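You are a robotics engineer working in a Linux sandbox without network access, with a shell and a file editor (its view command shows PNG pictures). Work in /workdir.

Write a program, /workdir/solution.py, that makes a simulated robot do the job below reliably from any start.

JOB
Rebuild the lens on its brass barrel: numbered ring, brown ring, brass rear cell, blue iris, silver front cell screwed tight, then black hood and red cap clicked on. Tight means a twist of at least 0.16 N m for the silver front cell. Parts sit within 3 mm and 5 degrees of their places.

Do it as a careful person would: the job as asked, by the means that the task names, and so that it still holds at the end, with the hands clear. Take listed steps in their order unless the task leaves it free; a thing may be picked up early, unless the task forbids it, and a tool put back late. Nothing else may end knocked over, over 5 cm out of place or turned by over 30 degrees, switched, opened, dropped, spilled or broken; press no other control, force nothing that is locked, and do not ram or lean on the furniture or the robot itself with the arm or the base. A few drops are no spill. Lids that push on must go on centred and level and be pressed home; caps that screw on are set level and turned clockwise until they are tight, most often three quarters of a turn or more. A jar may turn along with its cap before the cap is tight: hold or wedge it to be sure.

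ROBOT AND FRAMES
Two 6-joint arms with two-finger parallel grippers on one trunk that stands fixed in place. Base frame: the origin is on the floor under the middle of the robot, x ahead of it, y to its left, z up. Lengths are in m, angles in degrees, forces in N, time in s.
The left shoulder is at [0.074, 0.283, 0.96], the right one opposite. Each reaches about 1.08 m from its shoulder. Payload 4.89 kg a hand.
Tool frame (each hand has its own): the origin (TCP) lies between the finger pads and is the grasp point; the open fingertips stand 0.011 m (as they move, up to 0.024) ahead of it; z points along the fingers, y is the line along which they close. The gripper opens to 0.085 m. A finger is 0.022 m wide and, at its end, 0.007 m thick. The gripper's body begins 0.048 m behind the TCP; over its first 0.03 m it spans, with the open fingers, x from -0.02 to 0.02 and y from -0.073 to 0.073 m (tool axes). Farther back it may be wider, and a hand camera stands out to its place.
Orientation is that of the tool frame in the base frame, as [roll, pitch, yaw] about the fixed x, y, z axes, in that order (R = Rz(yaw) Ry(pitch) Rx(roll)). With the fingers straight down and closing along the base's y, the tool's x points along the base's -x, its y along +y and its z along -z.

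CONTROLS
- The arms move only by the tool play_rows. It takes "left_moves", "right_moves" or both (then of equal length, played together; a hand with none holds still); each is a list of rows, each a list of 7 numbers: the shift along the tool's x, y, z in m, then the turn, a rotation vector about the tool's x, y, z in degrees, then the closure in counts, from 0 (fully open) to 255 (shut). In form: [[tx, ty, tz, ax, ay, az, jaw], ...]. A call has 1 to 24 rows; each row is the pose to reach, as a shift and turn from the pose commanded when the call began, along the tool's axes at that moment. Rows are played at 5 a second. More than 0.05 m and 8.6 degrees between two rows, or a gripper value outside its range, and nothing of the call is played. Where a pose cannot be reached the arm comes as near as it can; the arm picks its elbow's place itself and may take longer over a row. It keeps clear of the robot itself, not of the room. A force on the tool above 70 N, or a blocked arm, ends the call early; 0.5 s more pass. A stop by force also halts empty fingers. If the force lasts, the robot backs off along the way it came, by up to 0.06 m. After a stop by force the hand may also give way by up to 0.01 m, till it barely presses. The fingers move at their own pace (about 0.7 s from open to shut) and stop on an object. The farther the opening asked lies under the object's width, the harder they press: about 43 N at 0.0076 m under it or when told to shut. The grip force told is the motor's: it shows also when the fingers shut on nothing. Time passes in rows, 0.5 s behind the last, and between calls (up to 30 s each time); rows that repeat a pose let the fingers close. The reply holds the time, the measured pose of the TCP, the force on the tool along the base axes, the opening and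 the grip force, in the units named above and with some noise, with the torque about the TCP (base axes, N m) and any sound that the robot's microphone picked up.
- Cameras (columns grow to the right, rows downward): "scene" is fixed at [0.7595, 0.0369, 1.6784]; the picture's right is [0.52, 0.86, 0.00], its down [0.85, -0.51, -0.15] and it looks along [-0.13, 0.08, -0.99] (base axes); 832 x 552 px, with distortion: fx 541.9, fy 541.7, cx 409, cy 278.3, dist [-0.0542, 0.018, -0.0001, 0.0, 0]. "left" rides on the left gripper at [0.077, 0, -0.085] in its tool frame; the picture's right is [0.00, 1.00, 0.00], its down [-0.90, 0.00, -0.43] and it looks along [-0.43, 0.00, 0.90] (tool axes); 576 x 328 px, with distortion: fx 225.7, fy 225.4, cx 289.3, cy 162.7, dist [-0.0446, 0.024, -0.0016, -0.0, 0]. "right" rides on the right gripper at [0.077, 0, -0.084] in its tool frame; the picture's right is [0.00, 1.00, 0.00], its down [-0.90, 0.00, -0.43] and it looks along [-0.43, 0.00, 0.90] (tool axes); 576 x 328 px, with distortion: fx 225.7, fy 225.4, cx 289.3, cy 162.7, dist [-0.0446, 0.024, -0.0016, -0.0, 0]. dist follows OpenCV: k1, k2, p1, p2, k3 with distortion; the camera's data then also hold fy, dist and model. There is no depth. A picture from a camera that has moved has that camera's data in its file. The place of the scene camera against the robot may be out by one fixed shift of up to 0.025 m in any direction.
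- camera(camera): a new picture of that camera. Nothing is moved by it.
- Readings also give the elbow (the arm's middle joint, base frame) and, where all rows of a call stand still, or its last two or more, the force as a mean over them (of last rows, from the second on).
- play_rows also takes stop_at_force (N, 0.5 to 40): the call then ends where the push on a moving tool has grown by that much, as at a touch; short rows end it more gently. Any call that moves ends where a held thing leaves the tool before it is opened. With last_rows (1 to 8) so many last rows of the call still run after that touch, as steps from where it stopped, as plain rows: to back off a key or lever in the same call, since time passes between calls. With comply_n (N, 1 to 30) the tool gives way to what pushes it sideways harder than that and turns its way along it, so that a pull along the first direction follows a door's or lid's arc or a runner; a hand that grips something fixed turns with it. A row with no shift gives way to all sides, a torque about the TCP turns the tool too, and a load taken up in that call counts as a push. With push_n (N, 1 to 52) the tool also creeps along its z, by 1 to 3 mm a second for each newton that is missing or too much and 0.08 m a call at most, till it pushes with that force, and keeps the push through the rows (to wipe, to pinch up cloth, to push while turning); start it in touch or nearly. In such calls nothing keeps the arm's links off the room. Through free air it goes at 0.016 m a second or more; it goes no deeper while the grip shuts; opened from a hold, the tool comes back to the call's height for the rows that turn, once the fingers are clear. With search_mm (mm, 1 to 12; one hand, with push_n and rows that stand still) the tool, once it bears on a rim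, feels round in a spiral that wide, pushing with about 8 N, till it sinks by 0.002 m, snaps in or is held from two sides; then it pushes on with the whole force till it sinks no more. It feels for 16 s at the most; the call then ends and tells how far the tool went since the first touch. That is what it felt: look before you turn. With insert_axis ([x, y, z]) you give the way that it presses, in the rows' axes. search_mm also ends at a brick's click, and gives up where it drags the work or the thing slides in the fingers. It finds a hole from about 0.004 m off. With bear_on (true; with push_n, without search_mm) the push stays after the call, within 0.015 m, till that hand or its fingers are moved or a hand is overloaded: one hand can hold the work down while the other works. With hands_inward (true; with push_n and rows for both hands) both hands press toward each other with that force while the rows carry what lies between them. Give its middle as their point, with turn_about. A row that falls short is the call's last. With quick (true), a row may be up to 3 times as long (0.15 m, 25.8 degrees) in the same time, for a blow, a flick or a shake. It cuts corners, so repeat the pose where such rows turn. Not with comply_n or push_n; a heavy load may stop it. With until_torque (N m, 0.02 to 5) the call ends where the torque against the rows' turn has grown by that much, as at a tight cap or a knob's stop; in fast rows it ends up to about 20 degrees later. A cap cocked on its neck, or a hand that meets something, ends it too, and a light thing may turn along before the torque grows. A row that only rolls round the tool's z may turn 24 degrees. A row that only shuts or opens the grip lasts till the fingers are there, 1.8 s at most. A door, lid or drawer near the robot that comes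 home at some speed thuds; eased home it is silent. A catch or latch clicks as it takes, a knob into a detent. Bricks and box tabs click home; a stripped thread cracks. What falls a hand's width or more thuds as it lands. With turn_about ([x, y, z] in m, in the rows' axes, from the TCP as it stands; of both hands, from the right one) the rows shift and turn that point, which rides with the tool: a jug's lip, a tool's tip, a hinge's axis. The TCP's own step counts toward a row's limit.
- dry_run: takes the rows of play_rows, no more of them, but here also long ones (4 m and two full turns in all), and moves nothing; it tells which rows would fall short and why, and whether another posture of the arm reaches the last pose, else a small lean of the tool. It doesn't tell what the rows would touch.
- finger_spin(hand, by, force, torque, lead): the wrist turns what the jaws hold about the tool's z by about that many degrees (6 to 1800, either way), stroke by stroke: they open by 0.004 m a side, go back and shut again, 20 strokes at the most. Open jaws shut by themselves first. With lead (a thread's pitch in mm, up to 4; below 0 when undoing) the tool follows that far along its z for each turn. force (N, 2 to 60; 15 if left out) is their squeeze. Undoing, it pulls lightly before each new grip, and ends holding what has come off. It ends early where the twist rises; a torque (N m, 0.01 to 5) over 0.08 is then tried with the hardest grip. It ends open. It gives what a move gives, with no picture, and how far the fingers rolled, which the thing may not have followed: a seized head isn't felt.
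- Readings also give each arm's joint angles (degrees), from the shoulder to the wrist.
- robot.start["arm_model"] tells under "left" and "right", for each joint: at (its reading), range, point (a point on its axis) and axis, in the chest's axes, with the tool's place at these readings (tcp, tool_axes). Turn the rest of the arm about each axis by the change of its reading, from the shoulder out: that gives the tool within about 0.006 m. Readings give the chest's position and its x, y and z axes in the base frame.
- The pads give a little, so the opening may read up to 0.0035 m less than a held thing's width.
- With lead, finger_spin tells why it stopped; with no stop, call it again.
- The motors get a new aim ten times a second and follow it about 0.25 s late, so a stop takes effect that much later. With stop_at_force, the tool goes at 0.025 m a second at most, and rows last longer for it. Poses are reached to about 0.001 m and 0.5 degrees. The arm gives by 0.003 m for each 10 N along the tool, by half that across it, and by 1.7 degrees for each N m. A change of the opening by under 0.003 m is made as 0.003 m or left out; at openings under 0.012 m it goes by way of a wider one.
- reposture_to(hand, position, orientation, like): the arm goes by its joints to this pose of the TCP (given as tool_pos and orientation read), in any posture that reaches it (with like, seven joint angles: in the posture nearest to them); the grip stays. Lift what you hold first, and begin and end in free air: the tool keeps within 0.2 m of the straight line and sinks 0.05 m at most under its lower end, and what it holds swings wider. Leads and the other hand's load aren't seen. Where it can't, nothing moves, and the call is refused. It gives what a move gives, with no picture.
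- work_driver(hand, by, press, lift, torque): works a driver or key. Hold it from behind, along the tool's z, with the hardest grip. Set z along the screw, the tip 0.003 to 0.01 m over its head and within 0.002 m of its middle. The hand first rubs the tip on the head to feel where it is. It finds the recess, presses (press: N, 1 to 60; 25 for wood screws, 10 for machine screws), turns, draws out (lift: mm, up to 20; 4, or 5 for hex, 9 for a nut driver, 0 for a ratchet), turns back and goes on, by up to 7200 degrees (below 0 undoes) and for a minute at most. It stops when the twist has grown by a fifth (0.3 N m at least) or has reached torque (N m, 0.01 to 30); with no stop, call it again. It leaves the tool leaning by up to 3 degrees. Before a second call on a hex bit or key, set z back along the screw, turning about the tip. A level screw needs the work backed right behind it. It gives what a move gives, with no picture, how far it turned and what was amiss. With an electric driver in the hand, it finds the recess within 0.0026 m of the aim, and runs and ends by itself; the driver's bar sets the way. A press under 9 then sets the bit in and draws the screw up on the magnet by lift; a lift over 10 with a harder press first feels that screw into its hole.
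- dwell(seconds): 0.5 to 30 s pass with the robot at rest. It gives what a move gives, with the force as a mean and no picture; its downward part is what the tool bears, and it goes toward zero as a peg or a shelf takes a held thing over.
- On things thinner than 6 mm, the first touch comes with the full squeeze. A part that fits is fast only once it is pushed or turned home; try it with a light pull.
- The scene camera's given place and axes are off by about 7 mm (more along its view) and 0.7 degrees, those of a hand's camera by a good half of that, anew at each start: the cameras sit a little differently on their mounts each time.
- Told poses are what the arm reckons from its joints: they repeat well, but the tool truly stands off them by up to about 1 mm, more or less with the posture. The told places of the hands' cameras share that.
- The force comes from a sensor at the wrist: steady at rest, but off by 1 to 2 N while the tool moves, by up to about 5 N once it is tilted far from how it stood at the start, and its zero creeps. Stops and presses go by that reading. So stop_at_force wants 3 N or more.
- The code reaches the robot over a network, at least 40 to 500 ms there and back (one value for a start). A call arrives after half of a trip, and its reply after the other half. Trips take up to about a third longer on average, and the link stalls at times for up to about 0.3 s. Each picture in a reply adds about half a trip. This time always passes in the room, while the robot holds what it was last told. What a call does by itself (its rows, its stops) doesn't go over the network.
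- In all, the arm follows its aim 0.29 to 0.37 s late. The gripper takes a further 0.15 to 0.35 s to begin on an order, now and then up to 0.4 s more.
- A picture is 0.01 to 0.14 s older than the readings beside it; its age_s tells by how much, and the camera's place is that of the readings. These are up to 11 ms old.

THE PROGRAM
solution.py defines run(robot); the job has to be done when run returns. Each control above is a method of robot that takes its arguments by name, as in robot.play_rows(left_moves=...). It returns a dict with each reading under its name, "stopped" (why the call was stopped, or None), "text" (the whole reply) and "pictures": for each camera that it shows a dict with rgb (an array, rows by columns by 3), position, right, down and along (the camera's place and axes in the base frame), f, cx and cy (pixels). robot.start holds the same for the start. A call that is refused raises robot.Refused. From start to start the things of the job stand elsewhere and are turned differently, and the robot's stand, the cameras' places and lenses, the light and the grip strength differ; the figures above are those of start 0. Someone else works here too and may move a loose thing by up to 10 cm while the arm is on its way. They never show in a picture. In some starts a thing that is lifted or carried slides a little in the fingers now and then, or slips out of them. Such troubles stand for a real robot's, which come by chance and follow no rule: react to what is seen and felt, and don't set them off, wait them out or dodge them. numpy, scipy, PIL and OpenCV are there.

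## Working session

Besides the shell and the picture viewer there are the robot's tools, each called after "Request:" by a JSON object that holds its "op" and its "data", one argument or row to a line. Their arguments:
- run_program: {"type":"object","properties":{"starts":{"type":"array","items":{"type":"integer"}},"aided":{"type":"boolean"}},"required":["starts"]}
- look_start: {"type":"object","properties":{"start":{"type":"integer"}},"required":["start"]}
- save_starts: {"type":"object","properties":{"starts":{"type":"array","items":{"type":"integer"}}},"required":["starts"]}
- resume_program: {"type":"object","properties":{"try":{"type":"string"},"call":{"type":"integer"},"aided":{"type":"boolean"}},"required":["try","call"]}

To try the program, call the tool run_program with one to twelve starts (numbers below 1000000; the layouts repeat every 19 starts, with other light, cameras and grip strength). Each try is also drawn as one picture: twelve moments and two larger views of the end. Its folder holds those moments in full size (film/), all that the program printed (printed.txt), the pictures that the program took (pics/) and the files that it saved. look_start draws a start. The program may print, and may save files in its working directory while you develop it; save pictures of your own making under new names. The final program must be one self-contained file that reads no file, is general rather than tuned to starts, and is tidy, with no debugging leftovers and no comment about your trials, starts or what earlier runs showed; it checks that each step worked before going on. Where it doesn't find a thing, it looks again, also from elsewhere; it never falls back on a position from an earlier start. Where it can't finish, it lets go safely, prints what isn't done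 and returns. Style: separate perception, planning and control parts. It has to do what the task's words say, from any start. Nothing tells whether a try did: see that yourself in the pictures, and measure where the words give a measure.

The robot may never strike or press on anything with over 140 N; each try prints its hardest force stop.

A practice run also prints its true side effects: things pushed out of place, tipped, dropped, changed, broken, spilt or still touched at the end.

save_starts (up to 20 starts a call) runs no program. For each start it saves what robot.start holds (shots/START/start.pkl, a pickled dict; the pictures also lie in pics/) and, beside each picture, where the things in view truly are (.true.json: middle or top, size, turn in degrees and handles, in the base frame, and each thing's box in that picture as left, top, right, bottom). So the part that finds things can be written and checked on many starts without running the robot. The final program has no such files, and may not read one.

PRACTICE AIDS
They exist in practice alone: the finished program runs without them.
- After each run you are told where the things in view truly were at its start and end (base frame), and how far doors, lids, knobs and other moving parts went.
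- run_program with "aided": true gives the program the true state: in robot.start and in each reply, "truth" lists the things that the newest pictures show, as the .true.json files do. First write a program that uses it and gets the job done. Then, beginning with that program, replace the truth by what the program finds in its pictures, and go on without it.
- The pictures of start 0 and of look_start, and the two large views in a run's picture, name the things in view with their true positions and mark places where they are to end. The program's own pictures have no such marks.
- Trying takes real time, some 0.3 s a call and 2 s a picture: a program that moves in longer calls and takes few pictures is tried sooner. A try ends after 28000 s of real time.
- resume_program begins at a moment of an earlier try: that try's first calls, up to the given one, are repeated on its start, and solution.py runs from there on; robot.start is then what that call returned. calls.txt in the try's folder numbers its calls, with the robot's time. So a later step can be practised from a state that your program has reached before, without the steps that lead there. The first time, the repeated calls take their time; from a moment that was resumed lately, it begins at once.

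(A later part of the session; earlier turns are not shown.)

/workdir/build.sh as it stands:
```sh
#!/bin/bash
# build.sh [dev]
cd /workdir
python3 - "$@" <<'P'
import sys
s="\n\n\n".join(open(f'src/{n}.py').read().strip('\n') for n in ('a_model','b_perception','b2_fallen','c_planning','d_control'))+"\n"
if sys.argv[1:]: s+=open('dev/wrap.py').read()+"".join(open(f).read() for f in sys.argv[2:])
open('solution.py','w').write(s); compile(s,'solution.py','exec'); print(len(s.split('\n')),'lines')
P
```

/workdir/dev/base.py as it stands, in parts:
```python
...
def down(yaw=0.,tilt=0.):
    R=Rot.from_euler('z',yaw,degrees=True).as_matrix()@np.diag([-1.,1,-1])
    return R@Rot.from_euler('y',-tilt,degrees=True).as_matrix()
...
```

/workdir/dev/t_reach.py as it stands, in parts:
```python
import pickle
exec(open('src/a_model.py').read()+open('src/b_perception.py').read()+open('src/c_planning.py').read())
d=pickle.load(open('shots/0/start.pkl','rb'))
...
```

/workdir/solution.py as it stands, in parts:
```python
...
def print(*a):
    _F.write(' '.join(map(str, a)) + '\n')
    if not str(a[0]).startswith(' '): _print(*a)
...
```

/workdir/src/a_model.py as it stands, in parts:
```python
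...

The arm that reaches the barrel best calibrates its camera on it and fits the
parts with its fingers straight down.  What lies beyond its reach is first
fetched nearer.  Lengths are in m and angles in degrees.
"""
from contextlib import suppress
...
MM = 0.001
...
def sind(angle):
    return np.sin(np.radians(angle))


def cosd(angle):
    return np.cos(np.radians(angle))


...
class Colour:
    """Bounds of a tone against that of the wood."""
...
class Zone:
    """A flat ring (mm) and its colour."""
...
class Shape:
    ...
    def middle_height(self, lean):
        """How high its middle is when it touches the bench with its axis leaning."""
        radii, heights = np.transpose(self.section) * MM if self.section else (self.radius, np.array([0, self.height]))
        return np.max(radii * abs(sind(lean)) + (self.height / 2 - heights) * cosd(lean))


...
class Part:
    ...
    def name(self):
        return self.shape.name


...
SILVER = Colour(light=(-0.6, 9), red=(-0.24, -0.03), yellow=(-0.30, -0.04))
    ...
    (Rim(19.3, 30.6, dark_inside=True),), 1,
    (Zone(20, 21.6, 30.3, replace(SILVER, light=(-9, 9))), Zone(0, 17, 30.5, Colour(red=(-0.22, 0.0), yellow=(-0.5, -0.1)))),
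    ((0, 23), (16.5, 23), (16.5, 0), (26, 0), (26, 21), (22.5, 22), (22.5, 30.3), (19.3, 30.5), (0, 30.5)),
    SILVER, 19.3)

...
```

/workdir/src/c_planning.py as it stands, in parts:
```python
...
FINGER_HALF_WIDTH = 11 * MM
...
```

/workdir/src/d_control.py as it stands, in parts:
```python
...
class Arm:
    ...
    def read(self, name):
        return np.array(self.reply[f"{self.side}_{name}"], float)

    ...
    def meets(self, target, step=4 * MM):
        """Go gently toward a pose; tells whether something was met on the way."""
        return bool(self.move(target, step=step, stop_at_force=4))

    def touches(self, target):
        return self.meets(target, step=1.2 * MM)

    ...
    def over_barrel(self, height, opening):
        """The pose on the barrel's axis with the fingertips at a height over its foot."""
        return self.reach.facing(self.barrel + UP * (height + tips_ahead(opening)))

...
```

```bash
cd /workdir && cat src/b2_fallen.py src/c_planning.py
```

```text
# ---------------------------------------------------------------------------
# Perception of a part that may rest in any way
# ---------------------------------------------------------------------------

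GRAIN = 0.2 * MM


def any_way(shape):
    """Leans and yaws that cover how a shape may rest: on an end, on its side or step, or propped."""
    ways = [(0, 0), (180, 0), *product((90, 108), range(0, 360, 8)),
            *product((15, 30, 50, 70, 130, 150, 165), range(0, 360, 20))]
    return [(lean, yaw) for lean, yaw in ways if lean <= 90 or not shape.reversible]


@lru_cache(maxsize=None)
def section_mask(shape):
    """The inside of a shape's section, in rows (height) and columns (radius) of one grain."""
    mask = np.zeros((200, 200), np.uint8)
    cv2.fillPoly(mask, [np.round(np.array(shape.section) * MM / GRAIN + [0, 1]).astype(np.int32)], 1)
    return cv2.erode(mask, np.ones((3, 3), np.uint8)).astype(bool)


def unhidden(shape, points, eye):
    """Which points of a shape show from `eye`, all in the shape's own frame."""
    rays = (eye - points) / np.linalg.norm(eye - points, axis=1, keepdims=True)
    x, y, z = np.moveaxis(points[:, None] + rays[:, None] * np.arange(1, 2.2 * shape.radius / MM)[:, None] * MM, -1, 0)
    rows, columns = (np.clip(np.round(value / GRAIN), 0, 199).astype(int) for value in (z + GRAIN, np.hypot(x, y)))
    return ~section_mask(shape)[rows, columns].any(1)


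def shown_edges(shape, eye):
    """The corners and flanks that show from `eye`, as the two ends (2, n, 3) of short pieces."""
    angles = np.radians(np.arange(0, 361, 10))
    lines = [circle(radius * MM, height * MM, angles) for radius, height in dict.fromkeys(shape.section) if radius]
    for (radius, low), (upper_radius, high) in zip(shape.section, shape.section[1:]):
        if radius == upper_radius and high > low and radius * MM < np.hypot(*eye[:2]):
            flanks = np.arctan2(eye[1], eye[0]) + np.arccos(radius * MM / np.hypot(*eye[:2])) * np.array([-1, 1])
            lines += [circle(radius * MM, np.linspace(low, high, 8) * MM, flank) for flank in flanks]
    pieces = np.concatenate([[line[:-1], line[1:]] for line in lines], 1)
    return pieces[:, unhidden(shape, pieces[0], eye) & unhidden(shape, pieces[1], eye)]


def shown_faces(shape, eye):
    """Points on the faces that show from `eye`, and the area that each covers there (negative in the window)."""
    angles = np.radians(np.arange(0, 360, 15))
    points, areas = [], []
    for start, end in zip(np.array(shape.section[:-1]) * MM, np.array(shape.section[1:]) * MM):
        (outward, upward), count = end - start, int(np.linalg.norm(end - start) / (5 * MM)) + 1
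        for radius, height in np.linspace(start, end, 2 * count + 1)[1::2]:
            points.append(circle(radius, height, angles))
            facing = circle(upward, -outward, angles) @ eye / np.linalg.norm(eye)
            in_window = outward < 0 and height > shape.height - MM and radius < shape.window * MM
            areas.append(facing.clip(0) * radius * angles[1] / count * (-1 if in_window else 1))
    points, areas = np.concatenate(points), np.concatenate(areas)
    shown = unhidden(shape, points, eye) & (areas != 0)
    return points[shown], areas[shown]


class Evidence:
    """What a view says for and against a shape resting in some way."""

    def __init__(self, view, shape):
        self.view, self.shape = view, shape
        self.edges, self.crests = edge_field(view.log), edge_field(view.log, 3)
        self.colour = cv2.GaussianBlur(shape.colour.fits(view.tone - view.wood).astype(np.float32), (0, 0), 0.7)

    def eye(self, placing):
        """The camera's place in the shape's own frame."""
        return (self.view.position - placing.foot(self.shape)) @ placing.axes

    def project(self, placing, points):
        return self.view.project(placing.foot(self.shape) + points @ placing.axes.T)

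    def scores(self, placing, edges, slides):
        """How well edges and colours agree with the placing, with its picture moved by each of `slides`."""
        radius, eye = self.shape.radius, self.eye(placing)
        ends = self.project(placing, shown_edges(self.shape, eye))
        pixels, along = ends.mean(0) + slides[:, None], (ends[1] - ends[0]) @ [1, 1j]
        agreement = -((remap(edges.real, pixels) + 1j * remap(edges.imag, pixels)) * np.exp(-2j * np.angle(along))).real
        lengths = np.abs(along) * np.linalg.norm(eye) / self.view.focal[0]
        points, areas = shown_faces(self.shape, eye)
        coloured = remap(self.colour, self.project(placing, points) + slides[:, None])
        return (agreement - 0.2) @ lengths / (2 * np.pi * radius) + (coloured - 0.5) @ areas / (np.pi * radius ** 2)

    def rough_scores(self, placing, shifts):
        middle = placing.middle(self.shape)
        return self.scores(placing, self.edges, self.view.project(middle + shifts) - self.view.project(middle))

    def fine_score(self, placing):
        """Colour that goes on all round the outline counts against it: that tells of a larger thing."""
        around = remap(self.colour, self.view.hull(placing.outline(self.shape, 4 * MM))).mean()
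        slides = np.array(list(product((-0.6, 0, 0.6), repeat=2)))
        return self.scores(placing, self.crests, slides).max() - min(around, 0.6)


def refine_placing(evidence, placing):
    """Lay the edges of a placing on those of the views."""
    pieces = [shown_edges(seen.shape, seen.eye(placing)) for seen in evidence]

    def moved(x):
        return Placing(placing.spot + [x[0], x[1], 0], placing.lean + x[2], placing.yaw + x[3])

    def curves(x):
        return [seen.project(moved(x), ends) for seen, ends in zip(evidence, pieces)]

    spread = [2 * MM, 2 * MM, 5 * placing.propped, 5]
    x, _ = fit_curves([seen.view for seen in evidence], curves, np.zeros(1, bool), spread, reaches=(2, 1.5))
    return moved(x)


def find_placing(views, shape, spot, span, ways):
    """How a shape rests within `span` of a spot, in one of the ways (lean, yaw), or None if it is not there."""
    evidence = [Evidence(view, shape) for view in views]
    shifts = level_grid(span, 1.5 * MM).reshape(-1, 3)
    shifts = shifts[np.linalg.norm(shifts, axis=1) <= span]
    rough = {}
    for lean, yaw in ways:
        scores = np.mean([seen.rough_scores(Placing(spot, lean, yaw), shifts) for seen in evidence], 0)
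        rough.setdefault(lean, []).append((scores.max(), Placing(spot + shifts[scores.argmax()], lean, yaw)))
    rated = []
    for options in rough.values():
        for _, placing in sorted(options, key=lambda option: -option[0])[:1 + len(options) // 12]:
            placing = refine_placing(evidence, placing)
            score = np.mean([seen.fine_score(placing) for seen in evidence]) - 0.1 * placing.propped
            rated.append((score, placing if placing.propped else placing.settled))
    score, placing = max(rated, key=lambda option: option[0])
    return placing if score > 0.3 else None


def find_slide(view, shape, foot):
    """How far an upright thing has slid up along the fingers from `foot`; zero unless that shows clearly."""
    evidence = Evidence(view, shape)
    return MM * max(range(-12, 10), key=lambda slide: evidence.fine_score(Placing(foot + UP * slide * MM))
                    + 0.35 * (slide == 0))


def knurl_is_up(view, shape, foot):
    """Whether the teeth that belong at the foot of a level thing run round its top, seen from close by."""
    foot, _ = fit_shape(view, shape, foot, (2 * MM,) * 3)
    angles = np.radians(np.arange(-60, 60, 0.5))
    heights = np.arange(-MM, shape.height + MM, 0.5 * MM)
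    wall = remap(view.tone, view.project(foot + circle(shape.radius, heights[:, None], view.bearing(foot) + angles)))
    waves = np.hanning(len(angles))[:, None] * np.exp(1j * np.outer(angles, shape.teeth + np.arange(-3, 4)))
    return heights[np.abs(wall[..., 0] @ waves).max(1).argmax()] > shape.height / 2
# ---------------------------------------------------------------------------
# Planning
# ---------------------------------------------------------------------------

WIDEST = 85 * MM
GRIP_MARGIN = 13 * MM
FINGER_HALF_WIDTH = 11 * MM
TILTS = range(-50, 41, 5)  # beyond these the wrist or the camera would meet the bench


@dataclass(frozen=True)
class Pose:
    """A tool pose.  At yaw 0 the camera is on the robot's side; tilt swings the tips away from it."""
    position: np.ndarray
    yaw: float = 0.0
    tilt: float = 0.0

    @cached_property
    def axes(self):
        return Rotation.from_euler("yz", [180 - self.tilt, self.yaw], degrees=True).as_matrix()

    def moved(self, shift):
        return replace(self, position=self.position + shift)

    def turned(self, angle):
        return replace(self, yaw=self.yaw + angle)

    def toward(self, other, share):
        return Pose(*(a + (b - a) * share for a, b in zip((self.position, self.yaw, self.tilt),
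                                                          (other.position, other.yaw, other.tilt))))

    def place(self, points):
        """Tool-frame points in the base frame."""
        return self.position + points @ self.axes.T


class Reach:
    """What an arm can reach, from the lengths of its links."""

    def __init__(self, model, chest_position, chest_axes):
        points = np.array(chest_position) + np.array(model["point"] + [model["tcp"]]) @ np.array(chest_axes)
        axes = np.array(model["axis"]) @ np.array(chest_axes)
        links = np.diff(points[[1, 3, 4]], axis=0)
        self.base = points[0]
        self.stretch = np.linalg.norm(np.cross(links, axes[1]), axis=1).sum()
        self.wrist, self.tool = np.abs(axes[[5, 6]] @ (points[7] - points[5]))
        self.offset = (points[6] - points[0]) @ axes[1]
        self.roll_limit = min(np.abs(model["range"][6])) - 8

    def heading(self, pose):
        """The direction of the arm's plane."""
        x, y, _ = pose.position - self.tool * pose.axes[:, 2] - self.base
        return np.degrees(np.arctan2(y, x) - np.arcsin(np.clip(self.offset / np.hypot(x, y), -1, 1)))

    def wrist_joints(self, pose):
        """The middles of the wrist's joints, from the hand to the forearm."""
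        heading = np.radians(self.heading(pose))
        side = np.array([-np.sin(heading), np.cos(heading), 0])
        forward = np.cross(pose.axes[:, 2], side)
        outer = pose.position - self.tool * pose.axes[:, 2]
        inner = outer - self.wrist * forward / np.linalg.norm(forward)
        return np.array([outer, inner, inner - self.offset * side])

    def spare(self, pose):
        """How much farther the elbow could stretch."""
        return self.stretch - np.linalg.norm(self.wrist_joints(pose)[2] - self.base)

    def allows(self, pose, spare=8 * MM):
        outer, inner, _ = self.wrist_joints(pose)
        roll = np.degrees(np.arccos(np.clip(pose.axes[:, 0] @ (inner - outer) / self.wrist, -1, 1)))
        return roll <= self.roll_limit and self.spare(pose) >= spare

    def unwound(self, pose):
        """The same pose, with its yaw within half a turn of the arm's plane."""
        return pose.turned(-360 * round((pose.yaw - self.heading(pose)) / 360))

    def facing(self, position):
        """Fingers straight down at a position, with the wrist in the middle of its range."""
        return Pose(position, self.heading(Pose(position)))

    def drawn_in(self, pose):
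        """The pose, moved toward the shoulder as far as is needed to reach it."""
        inward = (self.base - pose.position) * [1, 1, 0]
        poses = (pose.moved(inward * share) for share in np.arange(0, 0.6, 0.002))
        return next((near for near in poses if self.spare(near) >= 4 * MM), pose)


def tips_ahead(opening):
    """How far the fingertips stand ahead of the TCP."""
    return np.interp(opening / MM, [0, 11, 25, 38, 52, 62, 72, 85],
                     [23.8, 24.2, 23.9, 22.8, 20.5, 18.4, 15.4, 11.0]) * MM


def finger_points(opening, side):
    """Points on the outside of one finger, in the tool frame."""
    half, tip = opening / 2, tips_ahead(opening)
    sections = [(0.011, half, tip), (0.011, half + 0.008, tip), (0.011, half + 0.015, tip - 0.022),
                (0.014, half + 0.022, tip - 0.04), (0.02, half + 0.034, -0.045), (0.02, half, -0.045)]
    return np.array([(x * k, y * side, z) for x, y, z in sections for k in (-1, 0, 1)])


@lru_cache(maxsize=32)
def hand_points(opening):
    """Points on the hand and its camera, in the tool frame."""
    camera = [(x, y, z) for x, z in ((0.055, -0.08), (0.1, -0.068)) for y in (-0.025, 0, 0.025)]
    body = [circle(0.042, z, np.radians(np.arange(0, 360, 45))) for z in (-0.06, -0.1, -0.14, -0.18)]
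    return np.vstack([finger_points(opening, 1), finger_points(opening, -1), camera, *body])


def raised(pose, opening, floor):
    """The pose at the height where the hand's lowest point is at `floor`."""
    return pose.moved(UP * (floor - pose.place(hand_points(opening))[:, 2].min()))


def clearance(points, posts):
    """The least gap between points and upright posts, given as rows of x, y, radius and top."""
    beside = np.linalg.norm(points[:, None, :2] - posts[:, :2], axis=2) - posts[:, 2]
    return np.maximum(beside, points[:, None, 2] - posts[:, 3]).min()


@lru_cache(maxsize=None)
def best_hold(shape, above, lean, tilts):
    """Where in the tool frame a part's middle lies best between the pads.

    The part leans by `lean` against the tool.  With the part on the bench and
    the tool at any of `tilts`, the fingertips stay `above` the bench.
    """
    tip = tips_ahead(2 * shape.radius)
    x, z = (grid.reshape(-1, 1) * MM for grid in np.meshgrid(np.arange(-15, 15.5), np.arange(-15, 15, 0.25)))
    line = np.linspace(-0.5, 0.5, 15) * shape.height
    inside = np.minimum(FINGER_HALF_WIDTH - np.abs(x + line * sind(lean)), line * cosd(lean) - z)
    merit = inside.clip(0, 6 * MM).mean(1, keepdims=True) - 0.01 * np.hypot(x, z)
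    for tilt in tilts:
        corner = shape.middle_height(lean + tilt) + x * sind(tilt) + z * cosd(tilt) - FINGER_HALF_WIDTH * abs(sind(tilt))
        merit[corner < above - 0.1 * MM] = -np.inf
    best = np.argmax(merit)
    return np.array([x[best, 0], 0, tip + z[best, 0]])


def quarter_turns(lean):
    """Tilts for taking and for putting down that bring a part a quarter turn nearer to upright.

    A part that lay on its side tips over the last bit by itself.
    """
    for tilt in TILTS:
        end = int(np.clip(tilt - 90 * np.sign(lean), TILTS[0], TILTS[-1]))
        if abs(end - tilt) >= (70 if abs(lean) == 90 else 90):
            yield tilt, end


def no_turns(_lean):
    return zip(TILTS, TILTS)


@dataclass(frozen=True)
class Grasp:
    """How an arm takes a part, how the part then sits in the hand, and the tilt for putting it down."""
    side: str
    pose: Pose
    width: float
    hold: np.ndarray  # the part's middle
    axis: np.ndarray  # and its axis, in the tool frame
    end_tilt: float = 0
    cost: float = 0

    def pose_for(self, middle, yaw, tilt):
        """The tool pose that has the part's middle at a place."""
        pose = Pose(middle, yaw, tilt)
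        return pose.moved(-pose.axes @ self.hold)


class Planner:
    """Chooses how to take a part and where to put it down, among known posts and seen clutter."""

    DETOUR = 4    # what one more putting down costs
    BLOCKED = 20  # what a pose costs where the hand would meet a post

    def __init__(self, part, reaches, fitters, posts, clutter, bench_z):
        self.part, self.shape = part, part.shape
        self.reaches, self.fitters = reaches, fitters
        self.posts, self.clutter, self.bench_z = posts, clutter, bench_z

    def cost(self, side, pose, width):
        """How awkward and crowded a pose is; infinite where it cannot be reached and lifted from."""
        reach = self.reaches[side]
        if not (reach.allows(pose) and reach.allows(pose.moved(UP * 40 * MM))):
            return np.inf
        housing = np.vstack([circle(0.05, -0.035, np.radians(np.arange(0, 360, 60))), -0.06 * UP])
        points = np.vstack([pose.place(hand_points(width + GRIP_MARGIN)),
                            *(joint + housing for joint in reach.wrist_joints(pose))])
        heights = points[:, 2] - self.bench_z
        if heights.min() < 0:
            return np.inf
        seen = np.nan_to_num(self.clutter.at(points - np.outer(heights, UP)), nan=0.15)
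        risk = np.where(heights < 45 * MM, 1 / (1 + heights / (20 * MM)), 0.15 * (heights < 0.15))
        gap = clearance(points, self.posts)
        return (4 * max(0, 1 - gap / (20 * MM)) + self.BLOCKED * (gap < 2 * MM) + 0.5 * seen @ risk
                + 0.01 * abs(pose.tilt) + 0.002 * abs(pose.yaw - reach.heading(pose)))

    def grasps(self, sides, placing, above, tilts_for, by_ends=False):
        """The reachable grasps with the pairs of tilts that tilts_for(lean) gives.

        The fingers close across the part's diameter, or else on the ends of a part that lies on its side.
        """
        gripped = self.shape
        if by_ends:
            gripped = replace(gripped, radius=gripped.height / 2, height=2 * gripped.radius, section=())
            above = max(above, gripped.height - 20 * MM)
        for side, (lean, yaw) in product(sides, placing.variants()):
            lean, yaw = (0, yaw + 90) if by_ends else (lean, yaw)
            for tilt, end in tilts_for(lean):
                hold = best_hold(gripped, above, lean - tilt, (tilt, end))
                pose = Pose(placing.middle(self.shape), yaw, tilt)
                pose = self.reaches[side].unwound(pose.moved(-pose.axes @ hold))
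                cost = self.cost(side, pose, 2 * gripped.radius)
                if cost < np.inf:
                    yield Grasp(side, pose, 2 * gripped.radius, hold, placing.axes[:, 2] @ pose.axes, end, cost)

    def fitting_grasps(self, placing):
        """Grasps from which the part can go on the barrel."""
        if abs(placing.lean) > 45 or placing.propped:
            return []
        return list(self.grasps(self.fitters, placing, self.part.grip_above, lambda lean: [(0, 0)]))

    def turning_grasps(self, placing):
        if placing.propped and not placing.on_side:
            return []
        return list(self.grasps(self.reaches, placing, 2 * MM, quarter_turns))

    def shifting_grasps(self, placing):
        shifts = list(self.grasps(self.reaches, placing, 2 * MM, no_turns))
        if placing.on_side:
            shifts += self.grasps(self.reaches, placing, 2 * MM, no_turns, by_ends=True)
        return [replace(grasp, cost=grasp.cost + self.DETOUR) for grasp in shifts]

    def free_spots(self, region, count=10):
        """Well spread spots of bare wood within the convex hull of `region`, the roomiest first."""
        hull = cv2.convexHull(region[:, :2].astype(np.float32))
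        patch = circle(np.linspace(0, self.shape.radius + 12 * MM, 6)[:, None], 0.0,
                       np.radians(np.arange(0, 360, 15))).reshape(-1, 3)
        rated = []
        for x, y in product(*(np.arange(values.min(), values.max() + MM, 10 * MM) for values in region.T[:2])):
            spot = np.array([x, y, self.bench_z])
            gap = clearance(spot[None], self.posts) - self.shape.radius
            inside = cv2.pointPolygonTest(hull, (float(x), float(y)), True)
            taken = np.nan_to_num(self.clutter.at(spot + patch), nan=0.2).mean()
            if gap > 10 * MM and inside > -5 * MM and taken < 0.15:
                rated.append((min(gap, 60 * MM) + inside / 2 - taken, spot))
        spots = []
        for _, spot in sorted(rated, key=lambda option: -option[0]):
            if len(spots) < count and all(np.linalg.norm(spot - other) > 30 * MM for other in spots):
                spots.append(spot)
        return spots

    def putting_down(self, grasp, spots):
        """The pose that puts the held part where it is best taken on from and how it then rests, or None."""
        outlooks, options = {}, []
        for (index, spot), yaw in product(enumerate(spots), YAWS):
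            touching = Placing.along(spot, Pose(spot, yaw, grasp.end_tilt).axes @ grasp.axis)
            pose = self.reaches[grasp.side].unwound(grasp.pose_for(touching.middle(self.shape), yaw, grasp.end_tilt))
            cost = self.cost(grasp.side, pose, grasp.width)
            if cost < self.BLOCKED:
                placing = touching.settled
                key = index, yaw * placing.on_side
                if key not in outlooks:
                    later = self.fitting_grasps(placing) + self.turning_grasps(placing)
                    outlooks[key] = min((then.cost for then in later), default=2 * self.BLOCKED)
                way = np.linalg.norm(pose.position - grasp.pose.position)
                options.append((cost + outlooks[key] + 0.1 * index + 2 * way, pose, placing))
        return min(options, key=lambda option: option[0])[1:] if options else None
```

```bash
cd /workdir && cat src/d_control.py
```

```text
# ---------------------------------------------------------------------------
# Control: one arm
# ---------------------------------------------------------------------------

ROW_TURN = 7.2
CALL_ROWS = 24
SHUT = 255


class Trouble(Exception):
    """A step did not work out."""


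def jaw_for(opening):
    return int(np.clip(round((85.6 * MM - opening) / (0.3355 * MM)), 0, SHUT))


class Arm:
    """An arm with its gripper and camera."""

    def __init__(self, robot, side):
        start = robot.start
        self.robot, self.side, self.reply = robot, side, start
        self.reach = Reach(start["arm_model"][side], start["chest position"], start["chest axes"])
        self.aim = self.position, self.rotation  # the commanded pose, from which rows count
        self.jaw = 0
        self.lens = None          # the camera's told offset from the TCP, in its own axes
        self.mount = np.zeros(6)  # and how it truly sits
        self.barrel = None        # the barrel's foot as this arm measures it, if it reaches it

    def read(self, name):
        return np.array(self.reply[f"{self.side}_{name}"], float)

    @property
    def opening(self):
        return float(self.read("grip_width"))

    @property
    def position(self):
        return self.read("tool_pos")

    @property
    def rotation(self):
        return Rotation.from_euler("xyz", self.read("orientation"), degrees=True)

    @property
    def pose(self):
        axes = self.rotation.as_matrix()
        return self.reach.unwound(Pose(self.position, np.degrees(np.arctan2(-axes[0, 1], axes[1, 1])),
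                                       -np.degrees(np.arcsin(axes[2, 0]))))

    def look(self):
        """A view whose camera is placed by the tool's reading."""
        picture = self.robot.camera(camera=self.side)["pictures"][self.side]
        axes = np.column_stack([picture[key] for key in ("right", "down", "along")])
        if self.lens is None:
            self.lens = (picture["position"] - self.position) @ axes
        return View({**picture, "position": self.position + axes @ self.lens}, self.mount)

    def play(self, aims, **options):
        """Play positions and rotations as rows; gives why the call was stopped, or None."""
        origin, back = self.aim[0], self.aim[1].inv()
        rows = [[*back.apply(position - origin).tolist(), *(back * rotation).as_rotvec(degrees=True).tolist(), self.jaw]
                for position, rotation in aims]
        try:
            self.reply = self.robot.play_rows(**{f"{self.side}_moves": rows}, **options)
        except self.robot.Refused as refusal:
            raise Trouble(f"a move was refused: {refusal}") from None
        stopped = self.reply["stopped"]
        self.aim = (self.position, self.rotation) if stopped else aims[-1]
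        if "left the tool" in str(stopped):
            raise Trouble("it slipped out of the fingers")
        return stopped

    def stay(self, rows=2, **options):
        return self.play([self.aim] * rows, **options)

    def move(self, target, step=30 * MM, **options):
        """Go straight to a pose in rows of at most `step`; gives why it stopped, or None."""
        start = self.pose
        count = int(max(np.linalg.norm(target.position - start.position) / step,
                        (abs(target.yaw - start.yaw) + abs(target.tilt - start.tilt)) / ROW_TURN)) + 1
        poses = [self.reach.drawn_in(start.toward(target, k / count)) for k in range(1, count + 1)]
        aims = [(pose.position, Rotation.from_matrix(pose.axes)) for pose in poses + poses[-1:]]
        for rows in np.array_split(np.arange(len(aims)), -(-len(aims) // CALL_ROWS)):
            if self.play([aims[row] for row in rows], **options):
                return self.reply["stopped"]
        return None

    def go(self, target, **options):
        """A move through free air, where the readings also tell how far the aim has drifted."""
        for _ in range(2):
            stopped = self.move(target, **options)
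            if stopped:
                raise Trouble(stopped)
            position, rotation = self.aim
            drift = self.position - position
            share = 1 if np.linalg.norm(drift) > 1.2 * MM else 0.3
            twist = Rotation.from_rotvec(share * (self.rotation * rotation.inv()).as_rotvec())
            self.aim = position + share * drift, twist * rotation
            if share < 1:
                return

    def approach(self, target):
        self.go(target, step=5 * MM, stop_at_force=6)

    def meets(self, target, step=4 * MM):
        """Go gently toward a pose; tells whether something was met on the way."""
        return bool(self.move(target, step=step, stop_at_force=4))

    def touches(self, target):
        return self.meets(target, step=1.2 * MM)

    def rise(self, floor):
        """Go straight up to over `floor`, and set the tool upright."""
        above = raised(self.pose, self.opening, floor)
        if above.position[2] > self.position[2] + 2 * MM:
            self.go(above)
        if abs(above.tilt) > 10:
            self.go(replace(self.pose, tilt=0))

    def travel(self, target, floor, opening=None):
        """Go over a pose, upright on the way and no lower than `floor`; set the opening meanwhile."""
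        self.rise(floor)
        if opening is not None:
            self.jaw = jaw_for(opening)
        over = raised(target, self.opening if opening is None else opening, floor)
        if abs(over.tilt) > 10:
            self.go(replace(over, tilt=0))
        self.go(over)

    def open_to(self, opening):
        self.jaw = jaw_for(opening)
        self.stay()

    def holds(self, width):
        return self.jaw == SHUT and abs(self.opening - width) < 4 * MM

    def release(self):
        self.open_to(min(self.opening + GRIP_MARGIN, WIDEST))

    def over_barrel(self, height, opening):
        """The pose on the barrel's axis with the fingertips at a height over its foot."""
        return self.reach.facing(self.barrel + UP * (height + tips_ahead(opening)))

    def push(self, forces):
        """Press along the tool, harder and harder until it snaps, and ease off; tells whether it snapped."""
        snapped = False
        for force in forces:
            stopped = self.stay(8, push_n=force)
            snapped = "snap" in str(self.reply.get("heard"))
            if snapped or stopped:
                break
        self.stay(8, push_n=2)
        self.aim = self.position, self.aim[1]
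        return snapped


# ---------------------------------------------------------------------------
# Control: the job
# ---------------------------------------------------------------------------

BENCH_MIDDLE = np.array([0.75, 0.0, BENCH_Z])
TIGHT = 0.27  # N m, well over what the job asks
TRIES = 10


class Job:
    """The state of the work and its steps."""

    def __init__(self, robot):
        self.robot = robot
        self.arms = {side: Arm(robot, side) for side in ("left", "right")}
        self.arm = self.arms["left"]  # the one at work; the other is parked
        self.to_do = list(PARTS)      # the first is the part in work
        self.barrel = BENCH_MIDDLE
        self.stack = BARREL.height    # height of the barrel with what is on it
        self.scene_error = np.zeros(3)
        self.clutter = None           # what the scene camera showed at first, but for the parts
        self.places = {}              # how the parts on the bench were last seen or put down
        self.known_bench = []         # all spots where something has stood
        self.bumps = []               # posts where the hand met something unseen
        self.grasp = None             # how the part in work is held, while it is
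        self.on_barrel = False        # whether it is thought to be there
        self.disturbed = False        # whether it may have tipped or rolled
        self.setbacks = 0             # how often work on it has gone wrong

    @property
    def floor(self):
        """The height above which the hand may travel among the parts."""
        return self.barrel[2] + self.stack + 30 * MM

    @property
    def high_floor(self):
        """The height above which it also clears the jars and bottles."""
        return self.barrel[2] + 165 * MM

    # -- getting ready ------------------------------------------------------

    def park(self, arm):
        arm.rise(self.floor + 30 * MM)
        arm.go(arm.reach.facing(arm.reach.base + [0.45, 0, 0.12]), step=40 * MM)

    def use(self, arm):
        if self.arm is not arm:
            self.park(self.arm)
        self.arm = arm
        return arm

    def scene_view(self):
        self.park(self.arm)
        view = View(self.robot.camera(camera="scene")["pictures"]["scene"])
        view.position = view.position - self.scene_error
        return view

    def find_barrel(self, scene):
        """Its rough place, by the scene camera or else by a sweep with a hand camera."""
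        seen = None if self.setbacks % 2 else find_shape(scene, BARREL, BENCH_MIDDLE, 0.5)
        for shift in product((0, -0.15, 0.15), (0.07, -0.1)):
            if seen is None:
                hint = BENCH_MIDDLE + [*shift, 0]
                arm = self.use(self.arms["left"])
                arm.travel(arm.reach.facing(hint), self.high_floor + 50 * MM, WIDEST)
                seen = find_shape(arm.look(), BARREL, hint, 0.16)
        if seen is None:
            raise Trouble("the barrel was not found")
        return seen

    def survey(self):
        """Find the barrel and, roughly, the parts."""
        for arm in self.arms.values():
            self.park(arm)
        view = self.scene_view()
        self.barrel = self.find_barrel(view)
        for arm in sorted(self.arms.values(), key=lambda arm: arm.reach.spare(arm.reach.facing(self.barrel))):
            self.gauge(self.use(arm))
        if self.arm.barrel is None:
            raise Trouble("the barrel could not be measured")
        seen = find_shape(view, BARREL, self.barrel, 60 * MM)
        if seen is not None:
            self.scene_error = seen - self.barrel
            view.position = view.position - self.scene_error
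        self.clutter = Clutter(view)
        self.known_bench.append(self.barrel)
        for part in PARTS:
            seen = find_shape(view, part.shape, self.barrel, 0.45, not_at=self.barrel)
            if seen is not None:
                self.note(part, Placing(seen))

    def gauge(self, arm):
        """Measure the barrel's place and the camera's mount against each other."""
        arm.travel(arm.reach.facing(self.barrel), self.floor + 30 * MM, WIDEST)
        seen = find_shape(arm.look(), BARREL, self.barrel, 80 * MM, spread=(5 * MM,) * 3)
        if seen is None:
            return
        foot = np.array([*seen[:2], self.barrel[2]])
        views = []
        for height, side, turn in ((90, 50, 100), (15, 0, 100), (15, 0, -100), (90, -50, -100), (90, 0, 0), (15, 0, 0)):
            pose = arm.reach.facing(foot + UP * (self.stack + height * MM + tips_ahead(WIDEST)))
            pose = pose.turned(turn + 7 * self.setbacks)
            arm.go(pose.moved(pose.axes[:, 1] * side * MM))
            views.append(arm.look())
        foot, mount, match = calibrate(views, foot)
        if match < 0.5:
            return
        if arm.reach.allows(arm.reach.facing(foot + UP * 0.15), spare=12 * MM):
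            arm.barrel = foot
            top = self.feel_top(22 * MM, BARREL.height, 15 * MM)
            if top is None:
                raise Trouble("the barrel was not felt where it was seen")
            foot, mount, _ = calibrate(views, foot + UP * (top - BARREL.height))
            arm.barrel = foot
        self.barrel, arm.mount = foot, mount

    def feel_top(self, gap, height, leeway):
        """Lower the fingertips on the stack; gives where they bear, or None if not near `height`."""
        arm = self.arm
        arm.travel(arm.over_barrel(height, gap), arm.barrel[2] + max(height, self.stack) + leeway, gap)
        if arm.meets(arm.over_barrel(height + 4 * MM, gap), 2.5 * MM) or arm.touches(arm.over_barrel(height - leeway, gap)):
            return arm.position[2] - tips_ahead(arm.opening) - arm.barrel[2]
        return None

    # -- finding a part -----------------------------------------------------

    def note(self, part, placing):
        self.places[part] = placing
        self.known_bench.append(placing.spot)
        self.clutter.without(part.shape, placing)

    def view_of(self, spot, turn=0, back=0.0):
        """A view of a spot from the arm that is best placed for it."""
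        def unfitness(arm):
            spare = arm.reach.spare(arm.reach.facing(spot + UP * 70 * MM))
            return spare < 8 * MM or arm.barrel is None, spare < 8 * MM or arm is not self.arm, -spare

        arm = self.use(min(self.arms.values(), key=unfitness))
        known = min(np.linalg.norm(spot - other) for other in self.known_bench) < 70 * MM
        pose = arm.reach.facing(spot).turned(turn)
        arm.travel(pose.moved(pose.axes[:, 0] * back), self.floor + 20 * MM if known else self.high_floor, WIDEST)
        return arm.look()

    def glance(self, part, spot):
        """Look for the part, upright, near a spot; gives its placing and a view, or None."""
        for _ in range(2):
            view = self.view_of(spot)
            seen = find_shape(view, part.shape, spot, 0.14, not_at=self.barrel)
            if seen is None:
                return None
            spot, near = seen, np.linalg.norm(seen - spot) < 30 * MM
            if near:
                break
        return Placing(spot), view

    def search(self, part):
        """Look for the part, resting in any way, where the scene hints at it; gives its placing and a view, or None."""
        known = self.places.get(part)
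        stack = replace(BARREL, radius=26 * MM, height=self.stack)
        scene = Clutter(self.scene_view()).without(stack, Placing(self.barrel))
        spots = scene.news(self.clutter.view, part.shape, known, self.barrel, 0.45)
        if known and all(np.linalg.norm(known.spot - spot) > 15 * MM for spot in spots):
            spots.append(known.spot)
        for spot in spots:
            views = [self.view_of(spot, turn + 17 * (self.setbacks % 3), 25 * MM) for turn in (100, -15, -130)]
            seen = find_placing(views, part.shape, spot, 25 * MM, any_way(part.shape))
            if seen:
                ends_alike = (seen.on_side or part.shape.reversible) and not seen.propped
                if known and ends_alike and seen.axes[:, 2] @ known.axes[:, 2] < -0.7:
                    seen = Placing.along(seen.spot, -seen.axes[:, 2])  # it still rests the way it was put down
                return seen, views[-1]
        return None

    def sweep(self, part):
        """Look for the part, upright, all round the barrel; gives its placing and a view, or None."""
        spots = self.barrel + circle(0.16, 0.0, np.radians(np.arange(0, 360, 60) + 25 * self.setbacks))
        return next(filter(None, (self.glance(part, spot) for spot in spots)), None)

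    def locate(self, part):
        """Note how the part rests; gives what else is seen around it."""
        known = self.places.get(part)
        found = known and not self.disturbed and self.glance(part, known.spot)
        found = found or self.search(part)
        if not found and (not known or self.setbacks > 2):
            found = self.sweep(part)
        if not found:
            self.on_barrel = True
            raise Trouble("it was not found on the bench")
        seen, view = found
        self.note(part, seen)
        return Clutter(view).without(part.shape, seen)

    def look_again(self, part):
        """The part's placing from close by, or None if it has gone."""
        view, known = self.arm.look(), self.places[part]
        seen = None if known.lean else find_shape(view, part.shape, known.spot, 10 * MM)
        if seen is not None:
            return Placing(seen)
        return find_placing([view], part.shape, known.spot, 8 * MM, [(known.lean, known.yaw)])

    # -- taking a part and putting it down ----------------------------------

    def planner(self, part, clutter):
        x, y, z = self.barrel
        others = [(*placing.spot[:2], other.shape.radius, z + other.shape.height)
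                  for other, placing in self.places.items() if other is not part]
        posts = np.array([(x, y, 28 * MM, z + self.stack), (x, y, 38 * MM, z + 12 * MM), *others, *self.bumps])
        return Planner(part, {side: arm.reach for side, arm in self.arms.items()},
                       [side for side, arm in self.arms.items() if arm.barrel is not None], posts, clutter, z)

    def ranked(self, grasps):
        return sorted(grasps, key=lambda grasp: grasp.cost + (grasp.side != self.arm.side))

    def pick(self, part, grasp):
        """Grip the part on the bench, after a last look from close by."""
        arm, planned = self.use(self.arms[grasp.side]), self.places[part]
        arm.travel(grasp.pose, self.floor, grasp.width + GRIP_MARGIN)
        hover = UP * (35 + max(grasp.pose.tilt, 0)) * MM
        arm.approach(grasp.pose.moved(hover))
        seen = self.look_again(part)
        if not seen:
            raise Trouble("it is no longer where it was seen")
        middle = seen.middle(part.shape)
        pose = grasp.pose_for(middle, grasp.pose.yaw + (seen.yaw - planned.yaw) * seen.on_side, grasp.pose.tilt)
        if np.linalg.norm(seen.spot - planned.spot) > 2 * MM:
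            arm.approach(pose.moved(hover))
        if arm.meets(pose, 3 * MM) and arm.position[2] > pose.position[2] + 2 * MM:
            tips = [arm.pose.place(finger_points(arm.opening, side))[:6].mean(0) for side in (1, -1)]
            self.bumps += [(x, y, 5 * MM, z) for x, y, z in tips]
            raise Trouble("a finger met something")
        idle = arm.read("wrist_force")
        arm.open_to(0)
        if not arm.holds(grasp.width):
            raise Trouble("the fingers did not close on it")
        self.places[part] = Placing(seen.spot)
        self.grasp = replace(grasp, hold=arm.rotation.inv().apply(middle - arm.position) * [1, 0, 1])
        if np.linalg.norm((arm.read("wrist_force") - idle)[:2]) > 8:
            raise Trouble("a finger caught on something, so it may sit askew")

    def put_down(self, part, pose, placing):
        """Carry the held part to a place on the bench and let go."""
        arm = self.arm
        arm.travel(pose, self.floor)
        if arm.meets(pose.moved(UP * 18 * MM)):
            self.bumps.append((*placing.spot[:2], part.shape.radius, arm.position[2]))
            raise Trouble("something is in the way of putting it down")
        arm.touches(pose.moved(UP * -15 * MM))
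        arm.release()
        self.note(part, placing)
        self.grasp, self.disturbed = None, True

    def set_aside(self, part):
        """Put the held part down on a free spot, as it is."""
        planner = self.planner(part, self.clutter)
        goal = planner.putting_down(self.grasp, planner.free_spots(np.array(self.known_bench)))
        if not goal:
            raise Trouble("there is no free spot to put it down")
        self.put_down(part, *goal)

    def rearrange(self, part, clutter):
        """Turn the part a quarter turn toward upright, or shift it to where it is easier to take."""
        near, wide = self.planner(part, clutter), self.planner(part, self.clutter)
        placing = self.places[part]
        spots = wide.free_spots(np.array(self.known_bench))
        for grasp in self.ranked(near.turning_grasps(placing) + near.shifting_grasps(placing))[:12]:
            goal = wide.putting_down(grasp, spots)
            if goal:
                self.pick(part, grasp)
                return self.put_down(part, *goal)
        raise Trouble("there is no way to take it and put it down")

    def take(self, part):
        """End with the part upright in the fingers of an arm that reaches the barrel."""
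        for _ in range(6):
            clutter = self.locate(part)
            grasps = self.ranked(self.planner(part, clutter).fitting_grasps(self.places[part]))
            if grasps and grasps[0].cost < Planner.BLOCKED:
                return self.pick(part, grasps[0])
            self.rearrange(part, clutter)
        raise Trouble("it could not be brought upright within reach")

    def take_off(self, part):
        """If the part is on the barrel and comes off it easily, put it back on the bench."""
        arm = self.use(max((arm for arm in self.arms.values() if arm.barrel is not None),
                           key=lambda arm: arm.reach.spare(arm.over_barrel(0, 0))))
        width, above = 2 * part.shape.radius, max(part.grip_above, 2.5 * MM)
        for height, opening in ((part.rest + above, width), (self.stack + 1.5 * MM, 0)):
            pose = arm.over_barrel(height, opening).turned(90 * (self.setbacks % 2))
            arm.travel(pose, self.floor + 30 * MM, WIDEST)
            arm.meets(pose)
            arm.open_to(0)
            if arm.holds(width) or (arm.opening > 1.5 * MM and not opening):
                if arm.move(arm.pose.moved(UP * 45 * MM), step=4 * MM, stop_at_force=15):
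                    return arm.open_to(WIDEST)
                hold = UP * (tips_ahead(arm.opening) + above - part.shape.height / 2)
                self.grasp, self.on_barrel = Grasp(arm.side, pose, arm.opening, hold, -UP), False
                return self.set_aside(part)
            arm.open_to(WIDEST)
        self.on_barrel = False

    # -- fitting a part -----------------------------------------------------

    def held_foot(self, part):
        return self.arm.position + self.arm.rotation.apply(self.grasp.hold) - UP * part.shape.height / 2

    def check_hold(self, part):
        """See whether the part has slid along the fingers, and allow for that; see that it is the right way up."""
        arm = self.arm
        if not arm.holds(self.grasp.width):
            raise Trouble("it slipped out of the fingers")
        view = arm.look()
        slide = find_slide(view, part.shape, self.held_foot(part))
        self.grasp = replace(self.grasp, hold=self.grasp.hold - [0, 0, slide])
        if self.disturbed and part.shape.teeth and knurl_is_up(view, part.shape, self.held_foot(part)):
            self.grasp = replace(self.grasp, axis=-self.grasp.axis)
            raise Trouble("it is upside down")

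    def set_on(self, part):
        """Carry the held part over the barrel, lower it to where it rests and let go."""
        arm = self.arm
        upright = arm.reach.facing(arm.barrel)

        def with_foot_at(height):
            return self.grasp.pose_for(arm.barrel + UP * (height + part.shape.height / 2), upright.yaw, 0)

        def is_over(height):
            return self.held_foot(part)[2] > arm.barrel[2] + height

        for width in (3, 3, 6):
            arm.travel(upright, self.floor)
            self.check_hold(part)
            if not arm.meets(with_foot_at(self.stack + 8 * MM)):
                arm.touches(with_foot_at(part.rest - 4 * MM))
            if is_over(part.rest + 2.5 * MM):
                arm.stay(4, push_n=8, search_mm=width)
            if is_over(part.rest + 2.5 * MM):
                self.check_hold(part)
            if not is_over((part.rest + part.entry) / 2):
                arm.release()
                self.grasp, self.on_barrel = None, True
                return
        raise Trouble("it does not go on")

    def tighten(self, grip_pose):
        """With the hardest grip, turn on by small steps; tells whether the twist has reached its mark."""
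        arm = self.arm
        arm.release()
        arm.go(grip_pose)
        idle = arm.read("moment")[2]
        arm.open_to(0)
        for turned in np.arange(1.5, 46, 1.5):
            arm.move(grip_pose.turned(-turned))
            if arm.read("moment")[2] - idle >= TIGHT:
                return True
        return False

    def screw(self, part):
        """Turn the part clockwise, stroke by stroke; tells whether it came tight."""
        arm, width = self.arm, 2 * part.shape.radius
        middle = arm.over_barrel(part.rest + 5 * MM, width)
        if arm.opening < width + GRIP_MARGIN / 2:
            arm.travel(middle, self.floor, width + GRIP_MARGIN)
        arm.approach(replace(middle, yaw=arm.pose.yaw))
        for _ in range(10):
            arm.go(middle.turned(155))
            idle = arm.read("moment")[2]
            arm.open_to(width - 4.5 * MM)
            stiff = arm.move(middle.turned(-155), push_n=4, until_torque=0.1) or arm.read("moment")[2] - idle > 0.12
            tight = stiff and self.tighten(middle)
            arm.open_to(width + GRIP_MARGIN)
            if tight:
                return True
        return False

    def click(self, part):
        """Press the part home; tells whether it was heard to snap."""
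        arm = self.arm
        height, gap = part.ledge
        pose = arm.over_barrel(part.rest + height + 1.5 * MM, gap)
        arm.travel(pose, arm.barrel[2] + part.rest + part.shape.height + 8 * MM, gap + GRIP_MARGIN if gap else 0)
        arm.approach(pose)
        arm.open_to(0)
        snapped = arm.push((20, 30, 40, 52))
        if gap:
            arm.open_to(gap + GRIP_MARGIN)
        return snapped

    def fix(self, part):
        """Screw or press the part home if it needs that; tells whether it is then felt to be on its seat."""
        leeway = 1.5 * MM
        if part.fixing == "screw" and not self.screw(part):
            return False
        if part.fixing == "click" and not self.click(part):
            leeway = 0.5 * MM
        top = part.seat + part.shape.height
        felt = self.feel_top(part.feel_gap, top, 8 * MM)
        return felt is not None and top - 2 * MM < felt < top + leeway

    def fit(self, part):
        """One attempt at a part, from where things stand."""
        if self.on_barrel:
            self.take_off(part)
        if not self.on_barrel:
            self.take(part)
            self.set_on(part)
        if not (self.fix(part) or self.fix(part)):
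            raise Trouble("it does not come to its seat")
        self.stack = max(self.stack, part.seat + part.shape.height)
        self.places.pop(part, None)
        self.on_barrel, self.bumps = False, []

    # -- the whole job ------------------------------------------------------

    def recover(self):
        """Leave the hand empty and clear; a part that it still holds is put down first."""
        for _ in range(3):
            with suppress(Trouble):
                if self.grasp and self.arm.holds(self.grasp.width):
                    self.set_aside(self.to_do[0])
        self.grasp = None
        with suppress(Trouble):
            if self.arm.jaw == SHUT or self.arm.read("grasp_force") > 5:
                self.arm.release()
        with suppress(Trouble):
            self.arm.rise(self.floor)

    def attempt(self, name, step, *arguments):
        """Try a step again and again; tells whether it worked."""
        self.setbacks, self.disturbed = 0, False
        while self.setbacks < TRIES:
            try:
                step(*arguments)
                return True
            except Trouble as trouble:
                print(f"{name}: {trouble}")
                self.recover()
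                self.setbacks, self.disturbed = self.setbacks + 1, True
        return False

    def run(self):
        if self.attempt("survey", self.survey):
            while self.to_do and self.attempt(self.to_do[0].name, self.fit, self.to_do[0]):
                self.to_do.pop(0)
        with suppress(Trouble):
            self.park(self.arm)


def run(robot):
    job = Job(robot)
    job.run()
    print("Not done: " + ", ".join(part.name for part in job.to_do) if job.to_do else "The lens is rebuilt.")
```

```bash
cd /workdir && python3 - <<'P'
import re
def sub(f,a,b):
    s=open(f).read(); assert s.count(a)==1,(f,a); open(f,'w').write(s.replace(a,b))
sub('src/a_model.py','''The arm that reaches the barrel best calibrates its camera on it and fits the
parts with its fingers straight down.  What lies beyond its reach is first
fetched nearer.  Lengths are in m and angles in degrees.
''','''Each hand camera is calibrated on the barrel.  The parts are then found by their
rims and colours, set on with the fingers straight down, screwed or pressed home
where they need it, and felt to be on their seats.  A part that is out of reach
is fetched nearer; one that has slipped and fallen is searched for and set upright
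by quarter turns.  Lengths are in m and angles in degrees, unless noted.
''')
sub('src/a_model.py','''    (Zone(20, 21.6, 30.3, replace(SILVER, light=(-9, 9))), Zone(0, 17, 30.5, Colour(red=(-0.22, 0.0), yellow=(-0.5, -0.1)))),
''','''    (Zone(20, 21.6, 30.3, replace(SILVER, light=(-9, 9))),
     Zone(0, 17, 30.5, Colour(red=(-0.22, 0.0), yellow=(-0.5, -0.1)))),
''')
sub('src/c_planning.py','''        corner = shape.middle_height(lean + tilt) + x * sind(tilt) + z * cosd(tilt) - FINGER_HALF_WIDTH * abs(sind(tilt))
        merit[corner < above - 0.1 * MM] = -np.inf
''','''        tip_height = shape.middle_height(lean + tilt) + x * sind(tilt) + z * cosd(tilt)
        merit[tip_height - FINGER_HALF_WIDTH * abs(sind(tilt)) < above - 0.1 * MM] = -np.inf
''')
sub('src/d_control.py','''        if arm.meets(arm.over_barrel(height + 4 * MM, gap), 2.5 * MM) or arm.touches(arm.over_barrel(height - leeway, gap)):
''','''        near, lowest = arm.over_barrel(height + 4 * MM, gap), arm.over_barrel(height - leeway, gap)
        if arm.meets(near, 2.5 * MM) or arm.touches(lowest):
''')
P
./build.sh && awk 'length>120{print FILENAME": "FNR": "length}' solution.py
python3 - <<'P'
import ast,collections
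src=open('/workdir/solution.py').read()
t=ast.parse(src)
uses=collections.Counter()
for n in ast.walk(t):
    if isinstance(n,ast.Name) and isinstance(n.ctx,ast.Load): uses[n.id]+=1
    if isinstance(n,ast.Attribute) and isinstance(n.ctx,ast.Load): uses[n.attr]+=1
for n in ast.walk(t):
    if isinstance(n,(ast.FunctionDef,ast.ClassDef)) and not uses[n.name] and not n.name.startswith('__'): print('unused def',n.name)
    if isinstance(n,ast.Name) and isinstance(n.ctx,ast.Store) and not uses[n.id] and n.id!='_': print('unused name',n.id,n.lineno)
    if isinstance(n,ast.Attribute) and isinstance(n.ctx,ast.Store) and not uses[n.attr]: print('unused attr',n.attr,n.lineno)
    if isinstance(n,ast.alias) and not uses[n.asname or n.name]: print('unused import',n.name)
    if isinstance(n,ast.FunctionDef):
        loads={m.id for m in ast.walk(n) if isinstance(m,ast.Name) and isinstance(m.ctx,ast.Load)}
        for a in n.args.args:
            if a.arg not in loads and a.arg!='self': print('unused arg',n.name,a.arg)
        for m in ast.walk(n):
            if isinstance(m,ast.Name) and isinstance(m.ctx,ast.Store) and m.id not in loads and m.id!='_': print('unused local',n.name,m.id)
P
grep -n "truth\|open(\|print(" solution.py; cp solution.py dev/solution_final_candidate1.py
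```

```text
1519 lines
unused arg no_turns _lean
1502:                print(f"{name}: {trouble}")
1518:    print("Not done: " + ", ".join(part.name for part in job.to_do) if job.to_do else "The lens is rebuilt.")
```

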